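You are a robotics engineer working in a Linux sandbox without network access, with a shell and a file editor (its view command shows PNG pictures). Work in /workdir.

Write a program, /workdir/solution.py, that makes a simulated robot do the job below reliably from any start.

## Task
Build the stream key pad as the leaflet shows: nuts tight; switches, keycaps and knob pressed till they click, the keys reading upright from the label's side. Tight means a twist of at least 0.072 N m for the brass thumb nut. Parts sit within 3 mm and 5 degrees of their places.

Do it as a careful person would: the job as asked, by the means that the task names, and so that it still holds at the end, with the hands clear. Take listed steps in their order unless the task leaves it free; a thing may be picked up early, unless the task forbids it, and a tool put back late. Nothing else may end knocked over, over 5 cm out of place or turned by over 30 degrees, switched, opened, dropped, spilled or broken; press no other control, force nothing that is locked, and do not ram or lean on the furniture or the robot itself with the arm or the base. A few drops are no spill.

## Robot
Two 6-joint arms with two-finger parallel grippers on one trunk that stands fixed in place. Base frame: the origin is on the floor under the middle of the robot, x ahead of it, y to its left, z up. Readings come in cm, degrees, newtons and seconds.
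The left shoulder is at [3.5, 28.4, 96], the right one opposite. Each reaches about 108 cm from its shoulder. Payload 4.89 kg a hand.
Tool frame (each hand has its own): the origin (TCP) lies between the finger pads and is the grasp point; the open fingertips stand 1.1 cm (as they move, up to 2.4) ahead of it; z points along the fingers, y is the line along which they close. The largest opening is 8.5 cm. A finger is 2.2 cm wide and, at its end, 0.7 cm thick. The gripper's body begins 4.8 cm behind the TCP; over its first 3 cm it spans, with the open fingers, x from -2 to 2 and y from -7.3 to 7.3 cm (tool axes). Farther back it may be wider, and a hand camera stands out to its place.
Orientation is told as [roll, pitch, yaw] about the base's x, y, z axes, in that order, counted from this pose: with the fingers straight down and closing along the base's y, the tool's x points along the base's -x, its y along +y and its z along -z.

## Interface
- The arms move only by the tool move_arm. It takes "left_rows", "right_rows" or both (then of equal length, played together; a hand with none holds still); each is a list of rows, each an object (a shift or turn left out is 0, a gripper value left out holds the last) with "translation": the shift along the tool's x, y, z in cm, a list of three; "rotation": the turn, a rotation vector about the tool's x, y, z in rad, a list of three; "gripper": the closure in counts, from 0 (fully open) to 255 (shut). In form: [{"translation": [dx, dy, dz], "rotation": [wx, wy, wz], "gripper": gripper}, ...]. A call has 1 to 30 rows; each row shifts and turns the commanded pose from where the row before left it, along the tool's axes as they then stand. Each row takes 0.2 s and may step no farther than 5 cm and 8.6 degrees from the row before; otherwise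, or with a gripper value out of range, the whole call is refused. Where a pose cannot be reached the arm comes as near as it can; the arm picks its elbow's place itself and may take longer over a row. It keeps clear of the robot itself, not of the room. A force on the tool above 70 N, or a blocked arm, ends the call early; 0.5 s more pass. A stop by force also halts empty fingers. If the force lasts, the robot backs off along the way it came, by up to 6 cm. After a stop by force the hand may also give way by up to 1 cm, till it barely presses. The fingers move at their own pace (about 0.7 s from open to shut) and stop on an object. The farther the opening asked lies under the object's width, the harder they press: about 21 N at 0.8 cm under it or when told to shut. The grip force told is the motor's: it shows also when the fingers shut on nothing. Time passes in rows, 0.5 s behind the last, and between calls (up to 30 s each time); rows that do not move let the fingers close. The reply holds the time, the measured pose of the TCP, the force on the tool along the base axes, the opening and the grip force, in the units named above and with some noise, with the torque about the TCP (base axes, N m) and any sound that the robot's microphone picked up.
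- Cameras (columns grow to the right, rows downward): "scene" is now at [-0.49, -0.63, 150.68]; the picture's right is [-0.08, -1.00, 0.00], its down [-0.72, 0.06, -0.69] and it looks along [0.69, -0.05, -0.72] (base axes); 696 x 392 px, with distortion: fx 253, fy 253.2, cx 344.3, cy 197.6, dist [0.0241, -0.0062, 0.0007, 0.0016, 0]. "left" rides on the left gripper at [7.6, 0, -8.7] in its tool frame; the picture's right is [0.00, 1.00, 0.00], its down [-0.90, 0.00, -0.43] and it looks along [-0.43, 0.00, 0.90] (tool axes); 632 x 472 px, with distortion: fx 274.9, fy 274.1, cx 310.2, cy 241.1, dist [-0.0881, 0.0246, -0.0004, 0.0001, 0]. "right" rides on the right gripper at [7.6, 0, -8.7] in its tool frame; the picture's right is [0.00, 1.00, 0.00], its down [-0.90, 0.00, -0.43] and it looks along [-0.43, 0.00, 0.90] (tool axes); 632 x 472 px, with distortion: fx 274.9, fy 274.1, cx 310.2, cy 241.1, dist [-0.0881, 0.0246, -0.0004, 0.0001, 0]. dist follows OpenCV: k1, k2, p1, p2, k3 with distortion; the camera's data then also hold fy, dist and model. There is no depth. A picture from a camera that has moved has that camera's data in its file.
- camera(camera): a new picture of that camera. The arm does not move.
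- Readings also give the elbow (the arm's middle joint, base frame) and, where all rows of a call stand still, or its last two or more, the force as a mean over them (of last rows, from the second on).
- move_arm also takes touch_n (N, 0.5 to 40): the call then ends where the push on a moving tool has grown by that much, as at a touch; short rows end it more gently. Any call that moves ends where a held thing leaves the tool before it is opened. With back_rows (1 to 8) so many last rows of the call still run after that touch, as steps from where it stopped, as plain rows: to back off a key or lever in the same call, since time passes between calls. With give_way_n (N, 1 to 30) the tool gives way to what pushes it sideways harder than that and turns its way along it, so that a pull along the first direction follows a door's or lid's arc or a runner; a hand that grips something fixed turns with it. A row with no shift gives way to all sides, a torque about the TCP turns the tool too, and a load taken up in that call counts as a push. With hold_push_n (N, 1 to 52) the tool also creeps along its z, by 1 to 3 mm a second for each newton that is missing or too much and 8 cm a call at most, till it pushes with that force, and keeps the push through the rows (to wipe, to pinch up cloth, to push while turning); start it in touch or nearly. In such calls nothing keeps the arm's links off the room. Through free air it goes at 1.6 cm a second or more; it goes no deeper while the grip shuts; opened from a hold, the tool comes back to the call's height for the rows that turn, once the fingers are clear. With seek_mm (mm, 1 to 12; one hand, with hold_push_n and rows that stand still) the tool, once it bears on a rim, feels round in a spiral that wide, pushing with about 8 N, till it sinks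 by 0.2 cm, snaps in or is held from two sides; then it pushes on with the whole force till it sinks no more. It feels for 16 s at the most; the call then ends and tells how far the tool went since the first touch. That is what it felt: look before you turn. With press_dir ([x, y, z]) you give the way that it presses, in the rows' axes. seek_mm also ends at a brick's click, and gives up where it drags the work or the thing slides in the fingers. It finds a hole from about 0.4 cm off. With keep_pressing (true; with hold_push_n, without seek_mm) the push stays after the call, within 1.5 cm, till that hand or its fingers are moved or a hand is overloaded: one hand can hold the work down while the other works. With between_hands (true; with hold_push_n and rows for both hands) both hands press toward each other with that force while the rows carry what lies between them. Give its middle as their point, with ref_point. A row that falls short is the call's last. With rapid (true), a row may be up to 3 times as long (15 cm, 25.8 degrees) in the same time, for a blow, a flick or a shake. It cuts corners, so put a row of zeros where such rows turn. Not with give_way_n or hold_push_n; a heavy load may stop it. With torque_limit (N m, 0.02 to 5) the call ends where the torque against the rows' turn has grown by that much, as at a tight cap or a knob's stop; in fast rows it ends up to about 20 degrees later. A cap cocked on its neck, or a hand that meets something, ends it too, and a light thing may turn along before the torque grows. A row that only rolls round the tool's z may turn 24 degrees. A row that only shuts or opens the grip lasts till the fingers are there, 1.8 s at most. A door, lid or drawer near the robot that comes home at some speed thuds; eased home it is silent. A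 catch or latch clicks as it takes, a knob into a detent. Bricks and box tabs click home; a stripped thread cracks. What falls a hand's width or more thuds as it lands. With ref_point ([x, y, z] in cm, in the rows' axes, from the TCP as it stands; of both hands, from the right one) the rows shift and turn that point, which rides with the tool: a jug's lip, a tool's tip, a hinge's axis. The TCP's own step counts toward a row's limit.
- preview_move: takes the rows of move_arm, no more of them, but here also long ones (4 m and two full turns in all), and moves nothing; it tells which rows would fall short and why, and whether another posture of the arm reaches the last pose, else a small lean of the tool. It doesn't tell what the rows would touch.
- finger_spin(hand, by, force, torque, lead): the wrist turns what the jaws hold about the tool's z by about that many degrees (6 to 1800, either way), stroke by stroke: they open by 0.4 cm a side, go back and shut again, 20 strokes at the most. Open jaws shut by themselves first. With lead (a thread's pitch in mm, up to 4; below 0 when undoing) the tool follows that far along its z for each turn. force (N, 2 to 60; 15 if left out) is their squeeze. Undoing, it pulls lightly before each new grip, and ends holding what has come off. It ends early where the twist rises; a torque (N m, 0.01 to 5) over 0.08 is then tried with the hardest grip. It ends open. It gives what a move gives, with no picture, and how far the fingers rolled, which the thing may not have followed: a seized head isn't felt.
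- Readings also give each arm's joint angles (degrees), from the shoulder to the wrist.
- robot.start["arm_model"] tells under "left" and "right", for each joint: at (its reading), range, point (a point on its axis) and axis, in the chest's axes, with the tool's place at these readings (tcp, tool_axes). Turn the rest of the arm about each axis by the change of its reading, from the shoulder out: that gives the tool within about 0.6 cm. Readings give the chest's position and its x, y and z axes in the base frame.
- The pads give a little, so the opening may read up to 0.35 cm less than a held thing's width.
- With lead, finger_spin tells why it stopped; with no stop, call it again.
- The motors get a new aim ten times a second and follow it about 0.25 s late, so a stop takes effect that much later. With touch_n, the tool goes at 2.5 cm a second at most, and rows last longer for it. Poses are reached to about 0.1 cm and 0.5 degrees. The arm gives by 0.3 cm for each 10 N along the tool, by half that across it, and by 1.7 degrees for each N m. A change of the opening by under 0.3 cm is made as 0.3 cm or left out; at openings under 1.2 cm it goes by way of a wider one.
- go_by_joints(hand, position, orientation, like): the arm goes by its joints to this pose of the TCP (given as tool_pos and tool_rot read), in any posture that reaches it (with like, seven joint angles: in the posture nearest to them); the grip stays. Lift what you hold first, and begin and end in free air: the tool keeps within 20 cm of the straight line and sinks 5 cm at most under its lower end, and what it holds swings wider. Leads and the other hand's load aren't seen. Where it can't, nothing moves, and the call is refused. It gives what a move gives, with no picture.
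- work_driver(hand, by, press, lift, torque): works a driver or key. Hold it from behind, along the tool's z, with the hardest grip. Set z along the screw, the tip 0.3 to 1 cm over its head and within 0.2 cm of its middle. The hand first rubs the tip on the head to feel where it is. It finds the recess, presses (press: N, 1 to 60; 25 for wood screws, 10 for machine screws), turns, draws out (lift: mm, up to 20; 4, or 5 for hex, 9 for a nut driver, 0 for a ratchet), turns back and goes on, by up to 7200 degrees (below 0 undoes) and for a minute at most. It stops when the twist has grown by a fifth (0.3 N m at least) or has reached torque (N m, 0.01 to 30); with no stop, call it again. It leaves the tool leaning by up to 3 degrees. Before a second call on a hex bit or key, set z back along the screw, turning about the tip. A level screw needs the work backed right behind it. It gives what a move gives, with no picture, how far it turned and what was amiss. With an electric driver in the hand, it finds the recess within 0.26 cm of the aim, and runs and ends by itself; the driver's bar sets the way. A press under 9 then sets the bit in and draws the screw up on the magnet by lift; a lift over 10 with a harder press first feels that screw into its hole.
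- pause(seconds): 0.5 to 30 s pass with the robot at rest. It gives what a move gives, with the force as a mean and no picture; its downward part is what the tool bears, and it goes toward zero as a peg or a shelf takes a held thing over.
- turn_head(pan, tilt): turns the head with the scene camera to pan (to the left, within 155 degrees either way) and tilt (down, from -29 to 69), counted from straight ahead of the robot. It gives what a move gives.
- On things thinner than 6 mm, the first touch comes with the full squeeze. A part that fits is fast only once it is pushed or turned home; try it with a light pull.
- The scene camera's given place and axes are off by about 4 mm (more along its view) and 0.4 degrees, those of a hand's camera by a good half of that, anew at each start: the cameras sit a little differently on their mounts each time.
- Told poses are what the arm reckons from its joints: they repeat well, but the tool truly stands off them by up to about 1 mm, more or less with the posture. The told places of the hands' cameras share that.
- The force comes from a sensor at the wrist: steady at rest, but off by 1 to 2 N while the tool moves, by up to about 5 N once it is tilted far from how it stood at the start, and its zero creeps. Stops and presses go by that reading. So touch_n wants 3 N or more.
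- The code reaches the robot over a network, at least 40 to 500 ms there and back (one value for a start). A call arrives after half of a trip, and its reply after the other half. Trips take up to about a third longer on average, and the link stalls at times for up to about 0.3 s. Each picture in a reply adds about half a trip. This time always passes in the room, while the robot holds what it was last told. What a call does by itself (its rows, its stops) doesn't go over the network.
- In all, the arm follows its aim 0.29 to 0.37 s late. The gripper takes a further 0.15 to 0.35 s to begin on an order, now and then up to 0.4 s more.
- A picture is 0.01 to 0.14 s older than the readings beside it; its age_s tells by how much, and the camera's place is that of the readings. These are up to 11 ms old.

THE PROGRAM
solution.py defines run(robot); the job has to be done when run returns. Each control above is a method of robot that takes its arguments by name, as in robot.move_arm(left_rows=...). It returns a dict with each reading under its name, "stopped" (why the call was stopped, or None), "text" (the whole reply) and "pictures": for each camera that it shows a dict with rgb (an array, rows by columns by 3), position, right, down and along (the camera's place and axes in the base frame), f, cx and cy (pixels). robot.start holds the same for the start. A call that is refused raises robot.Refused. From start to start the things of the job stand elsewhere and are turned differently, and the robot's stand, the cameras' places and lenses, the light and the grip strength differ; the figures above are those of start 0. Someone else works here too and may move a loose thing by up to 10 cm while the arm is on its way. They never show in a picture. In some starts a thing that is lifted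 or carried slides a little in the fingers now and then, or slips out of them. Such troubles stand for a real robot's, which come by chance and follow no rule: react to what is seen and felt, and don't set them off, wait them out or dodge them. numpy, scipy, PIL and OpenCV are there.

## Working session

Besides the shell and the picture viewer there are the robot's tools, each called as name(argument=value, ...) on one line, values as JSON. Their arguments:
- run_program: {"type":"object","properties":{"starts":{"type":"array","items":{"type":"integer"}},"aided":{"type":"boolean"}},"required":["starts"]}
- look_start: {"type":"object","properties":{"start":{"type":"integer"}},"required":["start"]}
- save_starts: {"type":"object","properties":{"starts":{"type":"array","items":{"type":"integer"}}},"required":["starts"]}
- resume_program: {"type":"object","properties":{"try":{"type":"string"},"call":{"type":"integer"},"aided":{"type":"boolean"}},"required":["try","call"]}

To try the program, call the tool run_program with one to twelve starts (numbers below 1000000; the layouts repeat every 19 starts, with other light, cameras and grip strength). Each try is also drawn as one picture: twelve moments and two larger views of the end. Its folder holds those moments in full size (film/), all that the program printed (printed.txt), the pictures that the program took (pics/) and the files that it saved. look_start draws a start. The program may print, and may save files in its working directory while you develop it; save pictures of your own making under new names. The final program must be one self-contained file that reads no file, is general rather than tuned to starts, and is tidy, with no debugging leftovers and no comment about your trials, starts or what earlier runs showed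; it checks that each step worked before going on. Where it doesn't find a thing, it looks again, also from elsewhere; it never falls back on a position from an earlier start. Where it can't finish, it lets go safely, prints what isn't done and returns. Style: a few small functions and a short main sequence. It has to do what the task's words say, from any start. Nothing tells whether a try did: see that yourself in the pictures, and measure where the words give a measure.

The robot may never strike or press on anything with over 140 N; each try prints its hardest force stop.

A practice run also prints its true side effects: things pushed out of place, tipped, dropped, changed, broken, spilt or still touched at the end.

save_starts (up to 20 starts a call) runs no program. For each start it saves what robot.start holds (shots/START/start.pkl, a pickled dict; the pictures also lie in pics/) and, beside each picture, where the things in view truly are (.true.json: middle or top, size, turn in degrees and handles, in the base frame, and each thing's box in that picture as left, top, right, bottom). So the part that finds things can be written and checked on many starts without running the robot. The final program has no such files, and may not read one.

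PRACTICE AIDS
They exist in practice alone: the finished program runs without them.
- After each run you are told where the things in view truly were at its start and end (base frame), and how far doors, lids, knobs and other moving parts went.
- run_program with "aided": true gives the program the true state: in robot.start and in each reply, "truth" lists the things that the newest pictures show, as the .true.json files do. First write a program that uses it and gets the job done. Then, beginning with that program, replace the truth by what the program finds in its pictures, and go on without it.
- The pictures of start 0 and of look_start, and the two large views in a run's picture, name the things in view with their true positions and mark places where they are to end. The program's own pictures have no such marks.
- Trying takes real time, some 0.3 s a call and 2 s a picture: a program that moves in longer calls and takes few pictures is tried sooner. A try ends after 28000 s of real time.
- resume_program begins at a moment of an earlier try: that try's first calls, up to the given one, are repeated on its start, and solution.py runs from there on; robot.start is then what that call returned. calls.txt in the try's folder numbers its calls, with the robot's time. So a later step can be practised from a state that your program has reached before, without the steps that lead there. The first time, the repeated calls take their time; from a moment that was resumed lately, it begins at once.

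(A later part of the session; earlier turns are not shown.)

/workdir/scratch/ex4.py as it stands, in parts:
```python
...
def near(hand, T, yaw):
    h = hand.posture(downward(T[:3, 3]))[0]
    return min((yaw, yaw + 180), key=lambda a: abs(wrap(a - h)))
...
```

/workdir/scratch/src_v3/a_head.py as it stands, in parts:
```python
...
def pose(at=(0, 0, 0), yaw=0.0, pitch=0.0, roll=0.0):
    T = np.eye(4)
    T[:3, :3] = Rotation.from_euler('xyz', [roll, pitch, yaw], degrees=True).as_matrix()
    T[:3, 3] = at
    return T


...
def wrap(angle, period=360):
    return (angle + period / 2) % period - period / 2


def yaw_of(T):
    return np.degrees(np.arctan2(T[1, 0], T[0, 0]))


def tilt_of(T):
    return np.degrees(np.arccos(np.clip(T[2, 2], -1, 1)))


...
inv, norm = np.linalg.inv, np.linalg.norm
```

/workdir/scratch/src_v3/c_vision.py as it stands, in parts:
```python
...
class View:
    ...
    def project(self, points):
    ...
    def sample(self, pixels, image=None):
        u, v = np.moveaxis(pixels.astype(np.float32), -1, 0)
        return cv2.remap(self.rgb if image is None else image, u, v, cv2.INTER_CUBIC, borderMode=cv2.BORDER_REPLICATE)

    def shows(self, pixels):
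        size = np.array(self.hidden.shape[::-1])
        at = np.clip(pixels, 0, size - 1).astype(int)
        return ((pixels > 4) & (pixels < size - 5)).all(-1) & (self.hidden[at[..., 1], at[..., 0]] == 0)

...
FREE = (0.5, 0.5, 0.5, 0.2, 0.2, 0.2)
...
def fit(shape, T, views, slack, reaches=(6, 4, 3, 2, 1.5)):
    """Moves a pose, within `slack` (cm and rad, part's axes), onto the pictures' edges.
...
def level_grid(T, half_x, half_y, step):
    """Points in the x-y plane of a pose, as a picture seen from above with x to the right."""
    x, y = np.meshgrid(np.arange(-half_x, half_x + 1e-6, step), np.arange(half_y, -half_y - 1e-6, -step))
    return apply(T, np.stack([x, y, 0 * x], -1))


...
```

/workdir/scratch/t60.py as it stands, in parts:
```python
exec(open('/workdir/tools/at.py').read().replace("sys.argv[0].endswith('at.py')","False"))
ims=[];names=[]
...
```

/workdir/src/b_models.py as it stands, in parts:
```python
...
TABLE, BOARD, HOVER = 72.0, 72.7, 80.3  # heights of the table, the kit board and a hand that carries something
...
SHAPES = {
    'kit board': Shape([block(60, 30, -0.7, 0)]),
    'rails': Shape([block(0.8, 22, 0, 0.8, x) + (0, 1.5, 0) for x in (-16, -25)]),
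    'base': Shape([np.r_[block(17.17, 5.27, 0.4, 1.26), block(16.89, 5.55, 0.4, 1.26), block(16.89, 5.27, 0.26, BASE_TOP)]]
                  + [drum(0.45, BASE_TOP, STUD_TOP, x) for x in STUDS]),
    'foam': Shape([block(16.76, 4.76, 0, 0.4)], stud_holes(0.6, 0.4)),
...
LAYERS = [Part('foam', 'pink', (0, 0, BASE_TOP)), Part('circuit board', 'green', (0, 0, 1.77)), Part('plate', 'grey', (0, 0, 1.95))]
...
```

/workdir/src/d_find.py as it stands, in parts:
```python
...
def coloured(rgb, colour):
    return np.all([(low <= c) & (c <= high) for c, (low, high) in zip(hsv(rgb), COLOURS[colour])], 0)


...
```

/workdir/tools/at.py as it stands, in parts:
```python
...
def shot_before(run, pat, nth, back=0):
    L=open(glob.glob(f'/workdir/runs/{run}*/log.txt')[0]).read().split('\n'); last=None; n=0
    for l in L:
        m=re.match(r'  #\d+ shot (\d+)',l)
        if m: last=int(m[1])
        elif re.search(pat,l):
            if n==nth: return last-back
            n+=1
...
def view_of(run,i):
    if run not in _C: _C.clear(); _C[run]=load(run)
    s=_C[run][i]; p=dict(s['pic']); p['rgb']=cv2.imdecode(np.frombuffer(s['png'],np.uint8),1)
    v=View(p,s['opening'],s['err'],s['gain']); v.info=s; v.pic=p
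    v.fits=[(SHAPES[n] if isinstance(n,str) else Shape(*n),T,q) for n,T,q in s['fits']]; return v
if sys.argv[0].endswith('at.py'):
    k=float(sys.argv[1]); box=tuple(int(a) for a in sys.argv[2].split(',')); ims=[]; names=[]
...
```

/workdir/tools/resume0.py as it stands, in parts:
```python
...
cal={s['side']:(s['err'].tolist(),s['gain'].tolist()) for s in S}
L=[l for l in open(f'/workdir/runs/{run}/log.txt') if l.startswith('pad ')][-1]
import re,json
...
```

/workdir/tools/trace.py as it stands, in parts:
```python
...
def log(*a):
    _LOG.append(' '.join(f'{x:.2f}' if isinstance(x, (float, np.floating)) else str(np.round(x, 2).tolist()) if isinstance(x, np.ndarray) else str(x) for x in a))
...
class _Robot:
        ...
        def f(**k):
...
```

View /workdir/scratch/a.png

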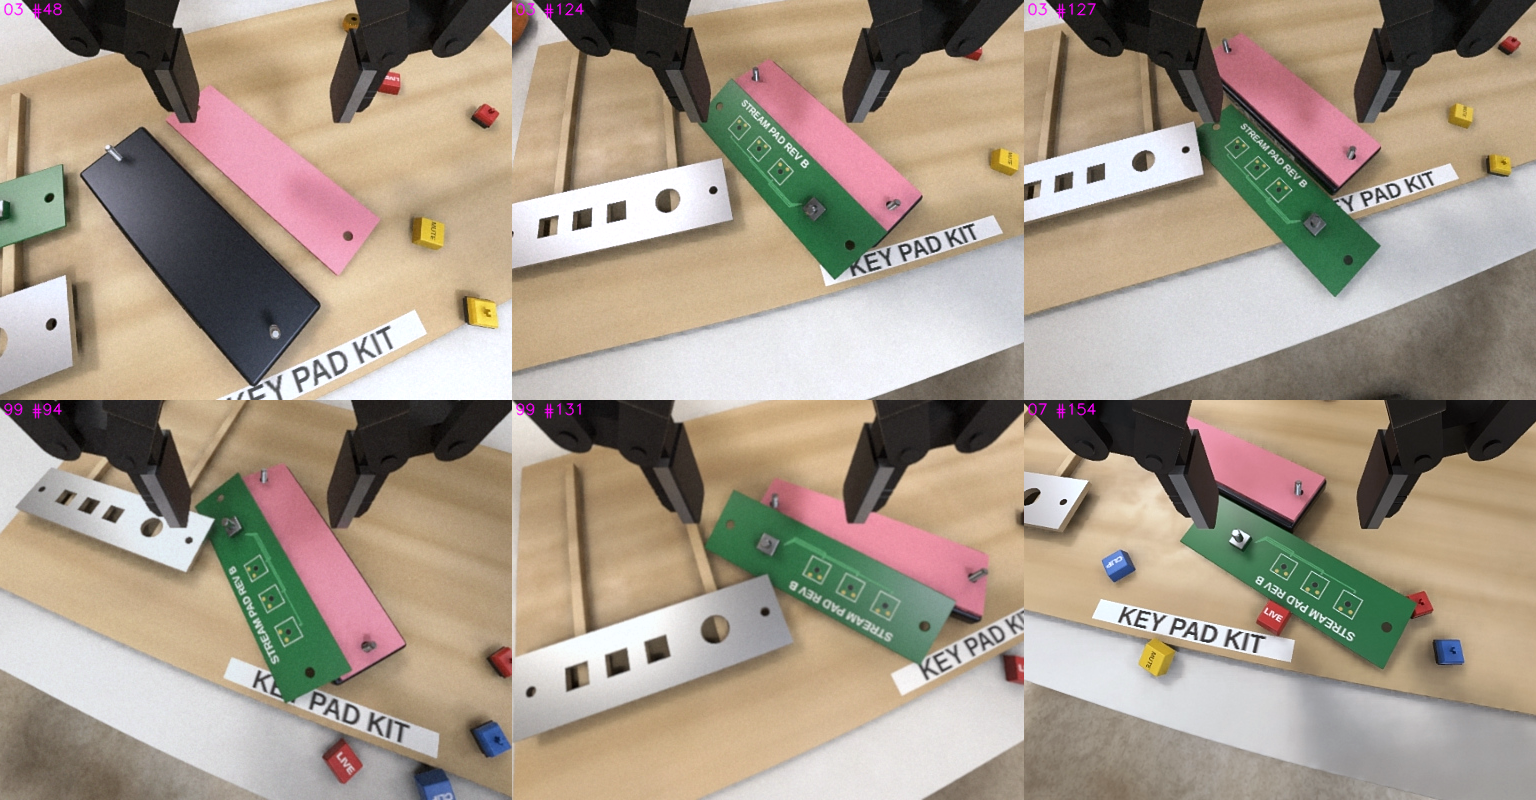

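```bash
cd /workdir && cp -r src scratch/src_v4 && cat tools/ed.py && cat > scratch/t61.py <<'E'
exec(open('/workdir/tools/at.py').read().replace("sys.argv[0].endswith('at.py')","False"))
def tilted_guesses(part, near, views):
    """Poses of a layer near a place, however it leans, that cover its colour and no more. They are bred from random ones."""
    inside, around = (level_grid(pose((0, 0, 0.2)), x, y, 1).reshape(-1, 3) for x, y in ((8, 2), (9, 3)))
    around = around[(np.abs(around[:, :2]) > (8.5, 2.5)).any(1)]
    masks = [np.where(view.hidden, 0, 2 * coloured(view.rgb, part.colour) - 1).astype(np.float32) for view in views]
    masks = [cv2.GaussianBlur(mask, (0, 0), 3) for mask in masks]

    def score(p):
        R, total = Rotation.from_euler('zyx'.upper(), p[:, 3:], degrees=True).as_matrix(), 0
        for view, mask in zip(views, masks):
            pixels = [view.project(points @ R.transpose(0, 2, 1) + p[:, None, :3]) for points in (inside, around)]
            own, other = ((view.sample(u, mask) * view.shows(u)).mean(1) for u in pixels)
            ray = view.pose[:3, 3] - p[:, :3]
            total += (own - other) * np.abs((R[:, :, 2] * ray).sum(1)) / norm(ray, axis=1)
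        return total

    random, spread = np.random.default_rng(0), np.array([2.5, 2.5, 1, 8, 5, 45])
    poses = np.array([[*near[:2, 3], BOARD + 1.5, yaw_of(near), 0, 0]])
    for scale in 0.65 ** np.arange(8):
        poses = np.r_[poses, poses[random.integers(len(poses), size=2000)] + scale * spread * random.normal(size=(2000, 6))]
        poses = poses[np.argsort(-score(poses))[:60]]
    return [pose(p[:3], p[3], p[4], wrap(p[5], 180)) for p in poses[:1]]
cases=[]
for run in sorted(glob.glob('/workdir/runs/018_*')):
    run=run.split('/')[-1]; L=open(f'/workdir/runs/{run}/log.txt').read().split('\n'); last=None
    for l in L:
        m=re.match(r'  #\d+ shot (\d+)',l)
        if m: last=int(m[1])
        m=re.match(r'  long (.*) (\[.*\]) y(\S+) t(\S+) (\S+)',l)
        if m: cases.append((run,last,m[1],json.loads(m[2]),float(m[3]),float(m[4]),float(m[5])))
data=[]
for run,i,kind_,at,yaw,tilt,q in cases:
    data.append(([view_of(run,j) for j in (i-2,i-1,i)],run,i,kind_,at,yaw,tilt,q)) if q<0.7 or (tilt>5 and i%2==0) else None
for vs,run,i,kind_,at,yaw,tilt,q in data:
    part=[p for p in LAYERS if p.kind==kind_][0]; t=time.time()
    g=tilted_guesses(part,pose(np.array(at)+(1,-1,0),yaw+3),vs); t=time.time()-t
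    T,s=max((fit(SHAPES[kind_],G@pose(yaw=y),vs,FREE) for G in g for y in (0,180)),key=lambda f:f[1])
    print(run[-3:],i,kind_[:4],at,yaw,tilt,q,'|',g[0][:3,3].round(1),round(tilt_of(g[0])),'|',T[:3,3].round(2),round(yaw_of(T),1),round(tilt_of(T),1),round(s,2),round(t,1))
E
python3 scratch/t61.py
```

```text
def sub(p,*pairs):
    s=open(p).read()
    for a,b in pairs:
        assert s.count(a)==1,(p,a,s.count(a))
        s=s.replace(a,b)
    open(p,'w').write(s)
def cut(p,a,b,new):
    s=open(p).read(); i=s.index(a); j=s.index(b,i) if b else len(s); open(p,'w').write(s[:i]+new+s[j:])
100 56 foam [76.37, -3.3, 73.58] 165.4 20.1 0.85 | [76.3 -3.2 73.4] 11 | [76.38 -3.28 73.51] 165.4 17.8 0.93 0.8
100 104 circ [69.01, 8.28, 73.47] -12.7 19.8 0.57 | [69.   8.5 73.2] 11 | [69.07  8.49 73.39] -14.9 18.6 0.87 0.8
100 138 circ [69.19, 8.28, 73.43] -14.9 18.5 0.89 | [69.1  8.3 73.2] 12 | [69.19  8.28 73.43] -14.9 18.4 0.89 0.7
101 52 foam [77.37, 9.15, 73.6] -149.3 23.8 0.91 | [77.3  9.1 73.4] 13 | [77.38  9.15 73.6 ] 30.7 23.8 0.91 0.7
101 86 foam [77.49, 8.9, 73.65] -146.9 25.1 0.94 | [77.4  8.8 73.5] 15 | [77.49  8.89 73.65] -146.9 25.1 0.94 0.7
101 106 foam [74.59, 8.07, 73.48] 31.2 21.5 0.85 | [74.5  7.9 73.3] 14 | [74.6   8.07 73.46] -148.8 21.1 0.86 0.7
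101 126 foam [77.47, 9.22, 73.59] 29.9 23.6 0.91 | [77.4  9.1 73.4] 15 | [77.47  9.22 73.59] -150.1 23.6 0.9 0.7
101 160 foam [77.48, 9.2, 73.59] 30.1 23.5 0.93 | [77.4  9.1 73.4] 15 | [77.48  9.2  73.59] 30.1 23.5 0.92 0.7
103 125 circ [70.57, 11.32, 74.47] -153.8 0.0 0.48 | [70.6 11.  73.4] 20 | [70.68 11.19 73.73] -153.9 26.7 0.86 0.7
103 128 circ [66.04, 9.69, 74.7] 27.8 14.1 0.38 | [65.4 10.2 72.5] 5 | [65.53 10.33 72.7 ] -154.0 1.0 0.83 0.7
103 156 plat [70.37, 23.64, 73.49] 89.1 0.0 0.18 | [75.6 28.  73.7] 11 | [75.35 28.24 73.48] -62.9 0.4 0.93 0.7
103 186 plat [77.71, 4.72, 73.4] -151.2 18.0 0.91 | [77.6  4.5 73.3] 11 | [77.71  4.72 73.4 ] -151.2 17.9 0.91 0.7
104 49 foam [75.78, -2.2, 74.11] 87.9 0.0 0.48 | [75.7 -2.3 74.4] 4 | [75.78 -2.2  74.07] 87.8 2.3 0.51 0.8
105 70 foam [83.49, -4.88, 73.87] -118.9 27.2 0.91 | [83.5 -5.  73.6] 17 | [83.49 -4.87 73.87] 61.1 27.2 0.89 0.8
105 112 circ [79.74, -8.99, 73.78] -135.2 25.1 0.88 | [79.7 -9.1 73.4] 17 | [79.74 -8.99 73.78] -135.2 25.1 0.89 0.8
105 132 circ [82.64, -7.62, 73.54] -136.6 18.2 0.86 | [82.5 -7.7 73.2] 10 | [82.64 -7.62 73.54] -136.6 18.2 0.86 0.7
107 64 circ [76.68, -4.59, 74.0] 71.8 30.9 0.92 | [76.7 -4.7 73.5] 21 | [76.68 -4.59 74.  ] 71.8 30.9 0.92 0.7
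107 67 circ [74.59, -11.26, 74.62] -110.5 33.5 0.2 | [ 73.3 -10.8  73.3] 14 | [ 73.22 -10.83  73.68] 71.9 21.7 0.89 0.8
107 84 circ [73.23, -10.8, 73.66] 71.9 21.9 0.88 | [ 73.3 -10.8  73.3] 15 | [ 73.23 -10.8   73.66] 71.9 21.8 0.88 0.7
107 118 circ [73.23, -10.79, 73.63] 71.9 21.7 0.85 | [ 73.3 -10.8  73.3] 15 | [ 73.23 -10.79  73.63] 71.9 21.7 0.85 0.8
107 138 circ [71.76, -13.5, 73.46] 72.0 17.2 0.88 | [ 71.8 -13.5  73.2] 13 | [ 71.76 -13.5   73.46] 72.0 17.2 0.88 0.7
t95 53 foam [72.02, -7.25, 73.27] 180.0 11.7 0.67 | [72.  -7.3 72.8] 3 | [72.   -7.31 72.76] -0.1 1.3 0.89 0.7
t95 84 circ [72.11, 0.96, 72.61] -0.0 0.0 0.43 | [71.7  1.  73.2] 15 | [71.78  1.24 73.83] -0.0 30.8 0.8 0.8
t95 101 circ [71.6, 0.96, 72.68] 179.9 0.0 0.42 | [71.6  1.1 73.3] 16 | [71.77  1.25 73.88] 0.0 31.2 0.82 0.8
t95 118 circ [71.6, 0.96, 72.69] 179.9 0.0 0.44 | [71.6  1.1 73.2] 15 | [71.76  1.24 73.88] -0.0 30.9 0.83 0.7
t95 135 circ [72.14, 0.96, 72.69] -0.0 0.0 0.43 | [71.6  1.  73.2] 16 | [71.77  1.23 73.88] -0.0 30.8 0.82 0.7
t95 152 circ [72.1, 0.97, 72.71] -0.0 0.0 0.43 | [71.7  1.1 73.3] 15 | [71.77  1.26 73.91] -0.0 31.4 0.86 0.7
t95 169 circ [71.64, 0.97, 72.66] 179.9 0.0 0.45 | [71.5  1.1 73.3] 15 | [71.77  1.25 73.87] -0.0 30.9 0.83 0.7
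t95 186 circ [72.1, 0.97, 72.69] -0.0 0.0 0.44 | [71.7  1.1 73.3] 16 | [71.76  1.25 73.88] -0.0 31.0 0.83 0.8
t96 80 foam [84.82, 17.43, 73.55] -74.9 7.6 0.88 | [84.8 17.5 73.3] 6 | [84.82 17.43 73.54] -74.9 7.6 0.88 0.8
t97 84 circ [74.98, 3.04, 74.93] -89.4 0.0 0.59 | [75.3  3.2 74.8] 8 | [75.21  3.05 75.16] -92.0 4.3 0.84 0.8
t97 109 plat [113.91, -26.18, 74.17] 175.5 0.0 0.11 | [105.1 -25.5  74.1] 6 | [105.19 -25.44  74.  ] 171.5 5.2 0.1 0.7
t97 126 plat [57.42, 30.29, 72.41] -90.1 0.0 0.34 | [57.3 29.6 72.3] 8 | [57.46 29.52 72.11] 89.8 12.9 0.38 0.8
t97 143 plat [57.43, 30.65, 72.48] -90.2 0.0 0.33 | [57.3 29.6 72.3] 10 | [57.46 29.57 72.21] -90.0 11.8 0.37 0.8
t97 160 plat [92.36, 22.81, 72.95] 89.9 18.1 0.26 | [92.5 18.  72.3] 14 | [92.37 17.98 72.81] 89.9 13.3 0.27 0.8
t97 177 plat [57.45, 30.18, 72.22] 89.8 15.3 0.43 | [57.2 29.4 72.4] 10 | [57.44 29.37 72.22] -90.2 15.2 0.43 0.8
t97 194 plat [57.45, 30.54, 72.16] -90.1 16.6 0.39 | [57.5 25.3 71.9] 9 | [57.44 25.35 72.13] -90.1 17.0 0.4 0.7
t97 211 plat [57.37, 25.71, 72.47] 89.8 0.0 0.38 | [57.4 29.8 71.8] 10 | [57.44 29.71 72.2 ] 89.8 11.1 0.41 0.8
t99 70 foam [73.27, -1.02, 74.06] 31.2 8.5 0.82 | [73.2 -1.1 74.1] 10 | [73.27 -1.02 74.06] 31.2 8.5 0.82 0.8
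t99 78 circ [81.4, 18.17, 72.84] 75.5 7.0 0.83 | [81.4 18.1 72.4] 9 | [81.4  18.17 72.84] 75.5 7.0 0.83 0.8
t99 95 circ [72.87, -3.56, 74.35] 45.9 11.7 0.51 | [73.1 -3.7 73.5] 17 | [73.   -3.67 73.93] 45.1 27.8 0.84 0.8
t99 112 circ [72.64, -3.25, 74.15] 45.8 16.5 0.55 | [72.7 -3.5 73.4] 18 | [72.72 -3.36 73.82] 45.4 25.1 0.84 0.8
t99 132 circ [75.97, 0.35, 72.93] -133.3 29.6 0.24 | [74.4 -2.5 73.4] 18 | [74.4  -2.48 73.87] 38.4 25.9 0.82 0.8
t99 149 circ [74.57, -2.28, 74.32] 38.4 12.7 0.55 | [74.6 -2.4 73.7] 19 | [74.62 -2.33 74.15] 38.7 26.4 0.83 0.7
t99 166 circ [74.29, -2.12, 74.12] 36.4 26.2 0.85 | [74.3 -2.2 73.8] 19 | [74.29 -2.12 74.12] 36.4 26.2 0.85 0.9
t99 172 circ [81.66, 18.3, 72.86] 77.0 6.7 0.86 | [81.6 18.2 72.6] 9 | [81.66 18.3  72.85] 77.0 6.7 0.85 0.8
```

```bash
cd /workdir && sed -i 's|total += (own - other) \* np.abs((R\[:, :, 2\] \* ray).sum(1)) / norm(ray, axis=1)|total += (own - other) * np.minimum(0.35, np.abs((R[:, :, 2] * ray).sum(1)) / norm(ray, axis=1))|' scratch/t61.py && python3 scratch/t61.py | awk 'NR%2==1 || /^104/'
```

```text
100 56 foam [76.37, -3.3, 73.58] 165.4 20.1 0.85 | [76.2 -3.3 73.5] 17 | [76.38 -3.28 73.51] 165.4 17.8 0.93 0.7
100 138 circ [69.19, 8.28, 73.43] -14.9 18.5 0.89 | [69.2  8.3 73.3] 19 | [69.19  8.28 73.43] -14.9 18.4 0.89 0.9
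101 86 foam [77.49, 8.9, 73.65] -146.9 25.1 0.94 | [77.5  8.9 73.5] 19 | [77.49  8.89 73.65] -146.9 25.1 0.94 0.8
101 126 foam [77.47, 9.22, 73.59] 29.9 23.6 0.91 | [77.4  9.2 73.5] 20 | [77.47  9.22 73.59] -150.1 23.6 0.9 0.8
103 125 circ [70.57, 11.32, 74.47] -153.8 0.0 0.48 | [70.6 11.1 73.6] 27 | [70.68 11.19 73.73] -153.9 26.7 0.86 0.8
103 156 plat [70.37, 23.64, 73.49] 89.1 0.0 0.18 | [75.4 28.1 73.8] 1 | [75.35 28.24 73.48] -63.0 0.4 0.93 0.7
104 49 foam [75.78, -2.2, 74.11] 87.9 0.0 0.48 | [75.9 -2.1 75.5] 27 | [75.88 -2.16 75.51] 87.7 31.6 0.9 0.7
105 112 circ [79.74, -8.99, 73.78] -135.2 25.1 0.88 | [79.7 -9.  73.6] 25 | [79.74 -8.99 73.78] -135.2 25.1 0.89 0.8
107 64 circ [76.68, -4.59, 74.0] 71.8 30.9 0.92 | [76.7 -4.6 73.7] 32 | [76.68 -4.59 74.  ] 71.8 30.9 0.92 0.8
107 84 circ [73.23, -10.8, 73.66] 71.9 21.9 0.88 | [ 73.2 -10.8  73.5] 22 | [ 73.23 -10.8   73.66] 71.9 21.9 0.88 0.8
107 138 circ [71.76, -13.5, 73.46] 72.0 17.2 0.88 | [ 71.8 -13.5  73.3] 17 | [ 71.76 -13.5   73.46] 72.0 17.2 0.88 0.7
t95 84 circ [72.11, 0.96, 72.61] -0.0 0.0 0.43 | [71.7  1.3 73.7] 31 | [71.79  1.25 73.87] -0.1 31.9 0.86 0.7
t95 118 circ [71.6, 0.96, 72.69] 179.9 0.0 0.44 | [71.8  1.2 73.7] 31 | [71.76  1.25 73.92] -0.1 31.7 0.85 0.8
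t95 152 circ [72.1, 0.97, 72.71] -0.0 0.0 0.43 | [71.8  1.2 73.8] 30 | [71.78  1.27 73.92] -0.1 31.8 0.87 0.8
t95 186 circ [72.1, 0.97, 72.69] -0.0 0.0 0.44 | [71.7  1.2 73.7] 31 | [71.76  1.25 73.89] -0.1 31.4 0.84 0.8
t97 84 circ [74.98, 3.04, 74.93] -89.4 0.0 0.59 | [75.3  3.  74.9] 5 | [75.21  3.05 75.16] -92.0 4.3 0.84 0.7
t97 126 plat [57.42, 30.29, 72.41] -90.1 0.0 0.34 | [57.5 23.8 72. ] 3 | [57.45 23.9  72.1 ] -90.1 13.5 0.38 0.8
t97 160 plat [92.36, 22.81, 72.95] 89.9 18.1 0.26 | [92.  17.5 73.7] 39 | [92.07 17.56 73.85] -90.0 40.3 0.28 0.8
t97 194 plat [57.45, 30.54, 72.16] -90.1 16.6 0.39 | [57.5 25.2 71.7] 17 | [57.44 25.29 72.12] -90.0 14.6 0.39 0.8
t99 70 foam [73.27, -1.02, 74.06] 31.2 8.5 0.82 | [73.3 -1.  74.1] 8 | [73.27 -1.02 74.06] 31.2 8.5 0.82 0.8
t99 95 circ [72.87, -3.56, 74.35] 45.9 11.7 0.51 | [73.  -3.6 73.7] 26 | [73.   -3.67 73.93] 45.1 27.9 0.84 0.8
t99 132 circ [75.97, 0.35, 72.93] -133.3 29.6 0.24 | [74.4 -2.6 73.4] 24 | [74.4  -2.48 73.87] 38.4 25.9 0.82 0.8
t99 166 circ [74.29, -2.12, 74.12] 36.4 26.2 0.85 | [74.3 -2.1 73.9] 24 | [74.29 -2.12 74.12] 36.4 26.2 0.85 0.9
```

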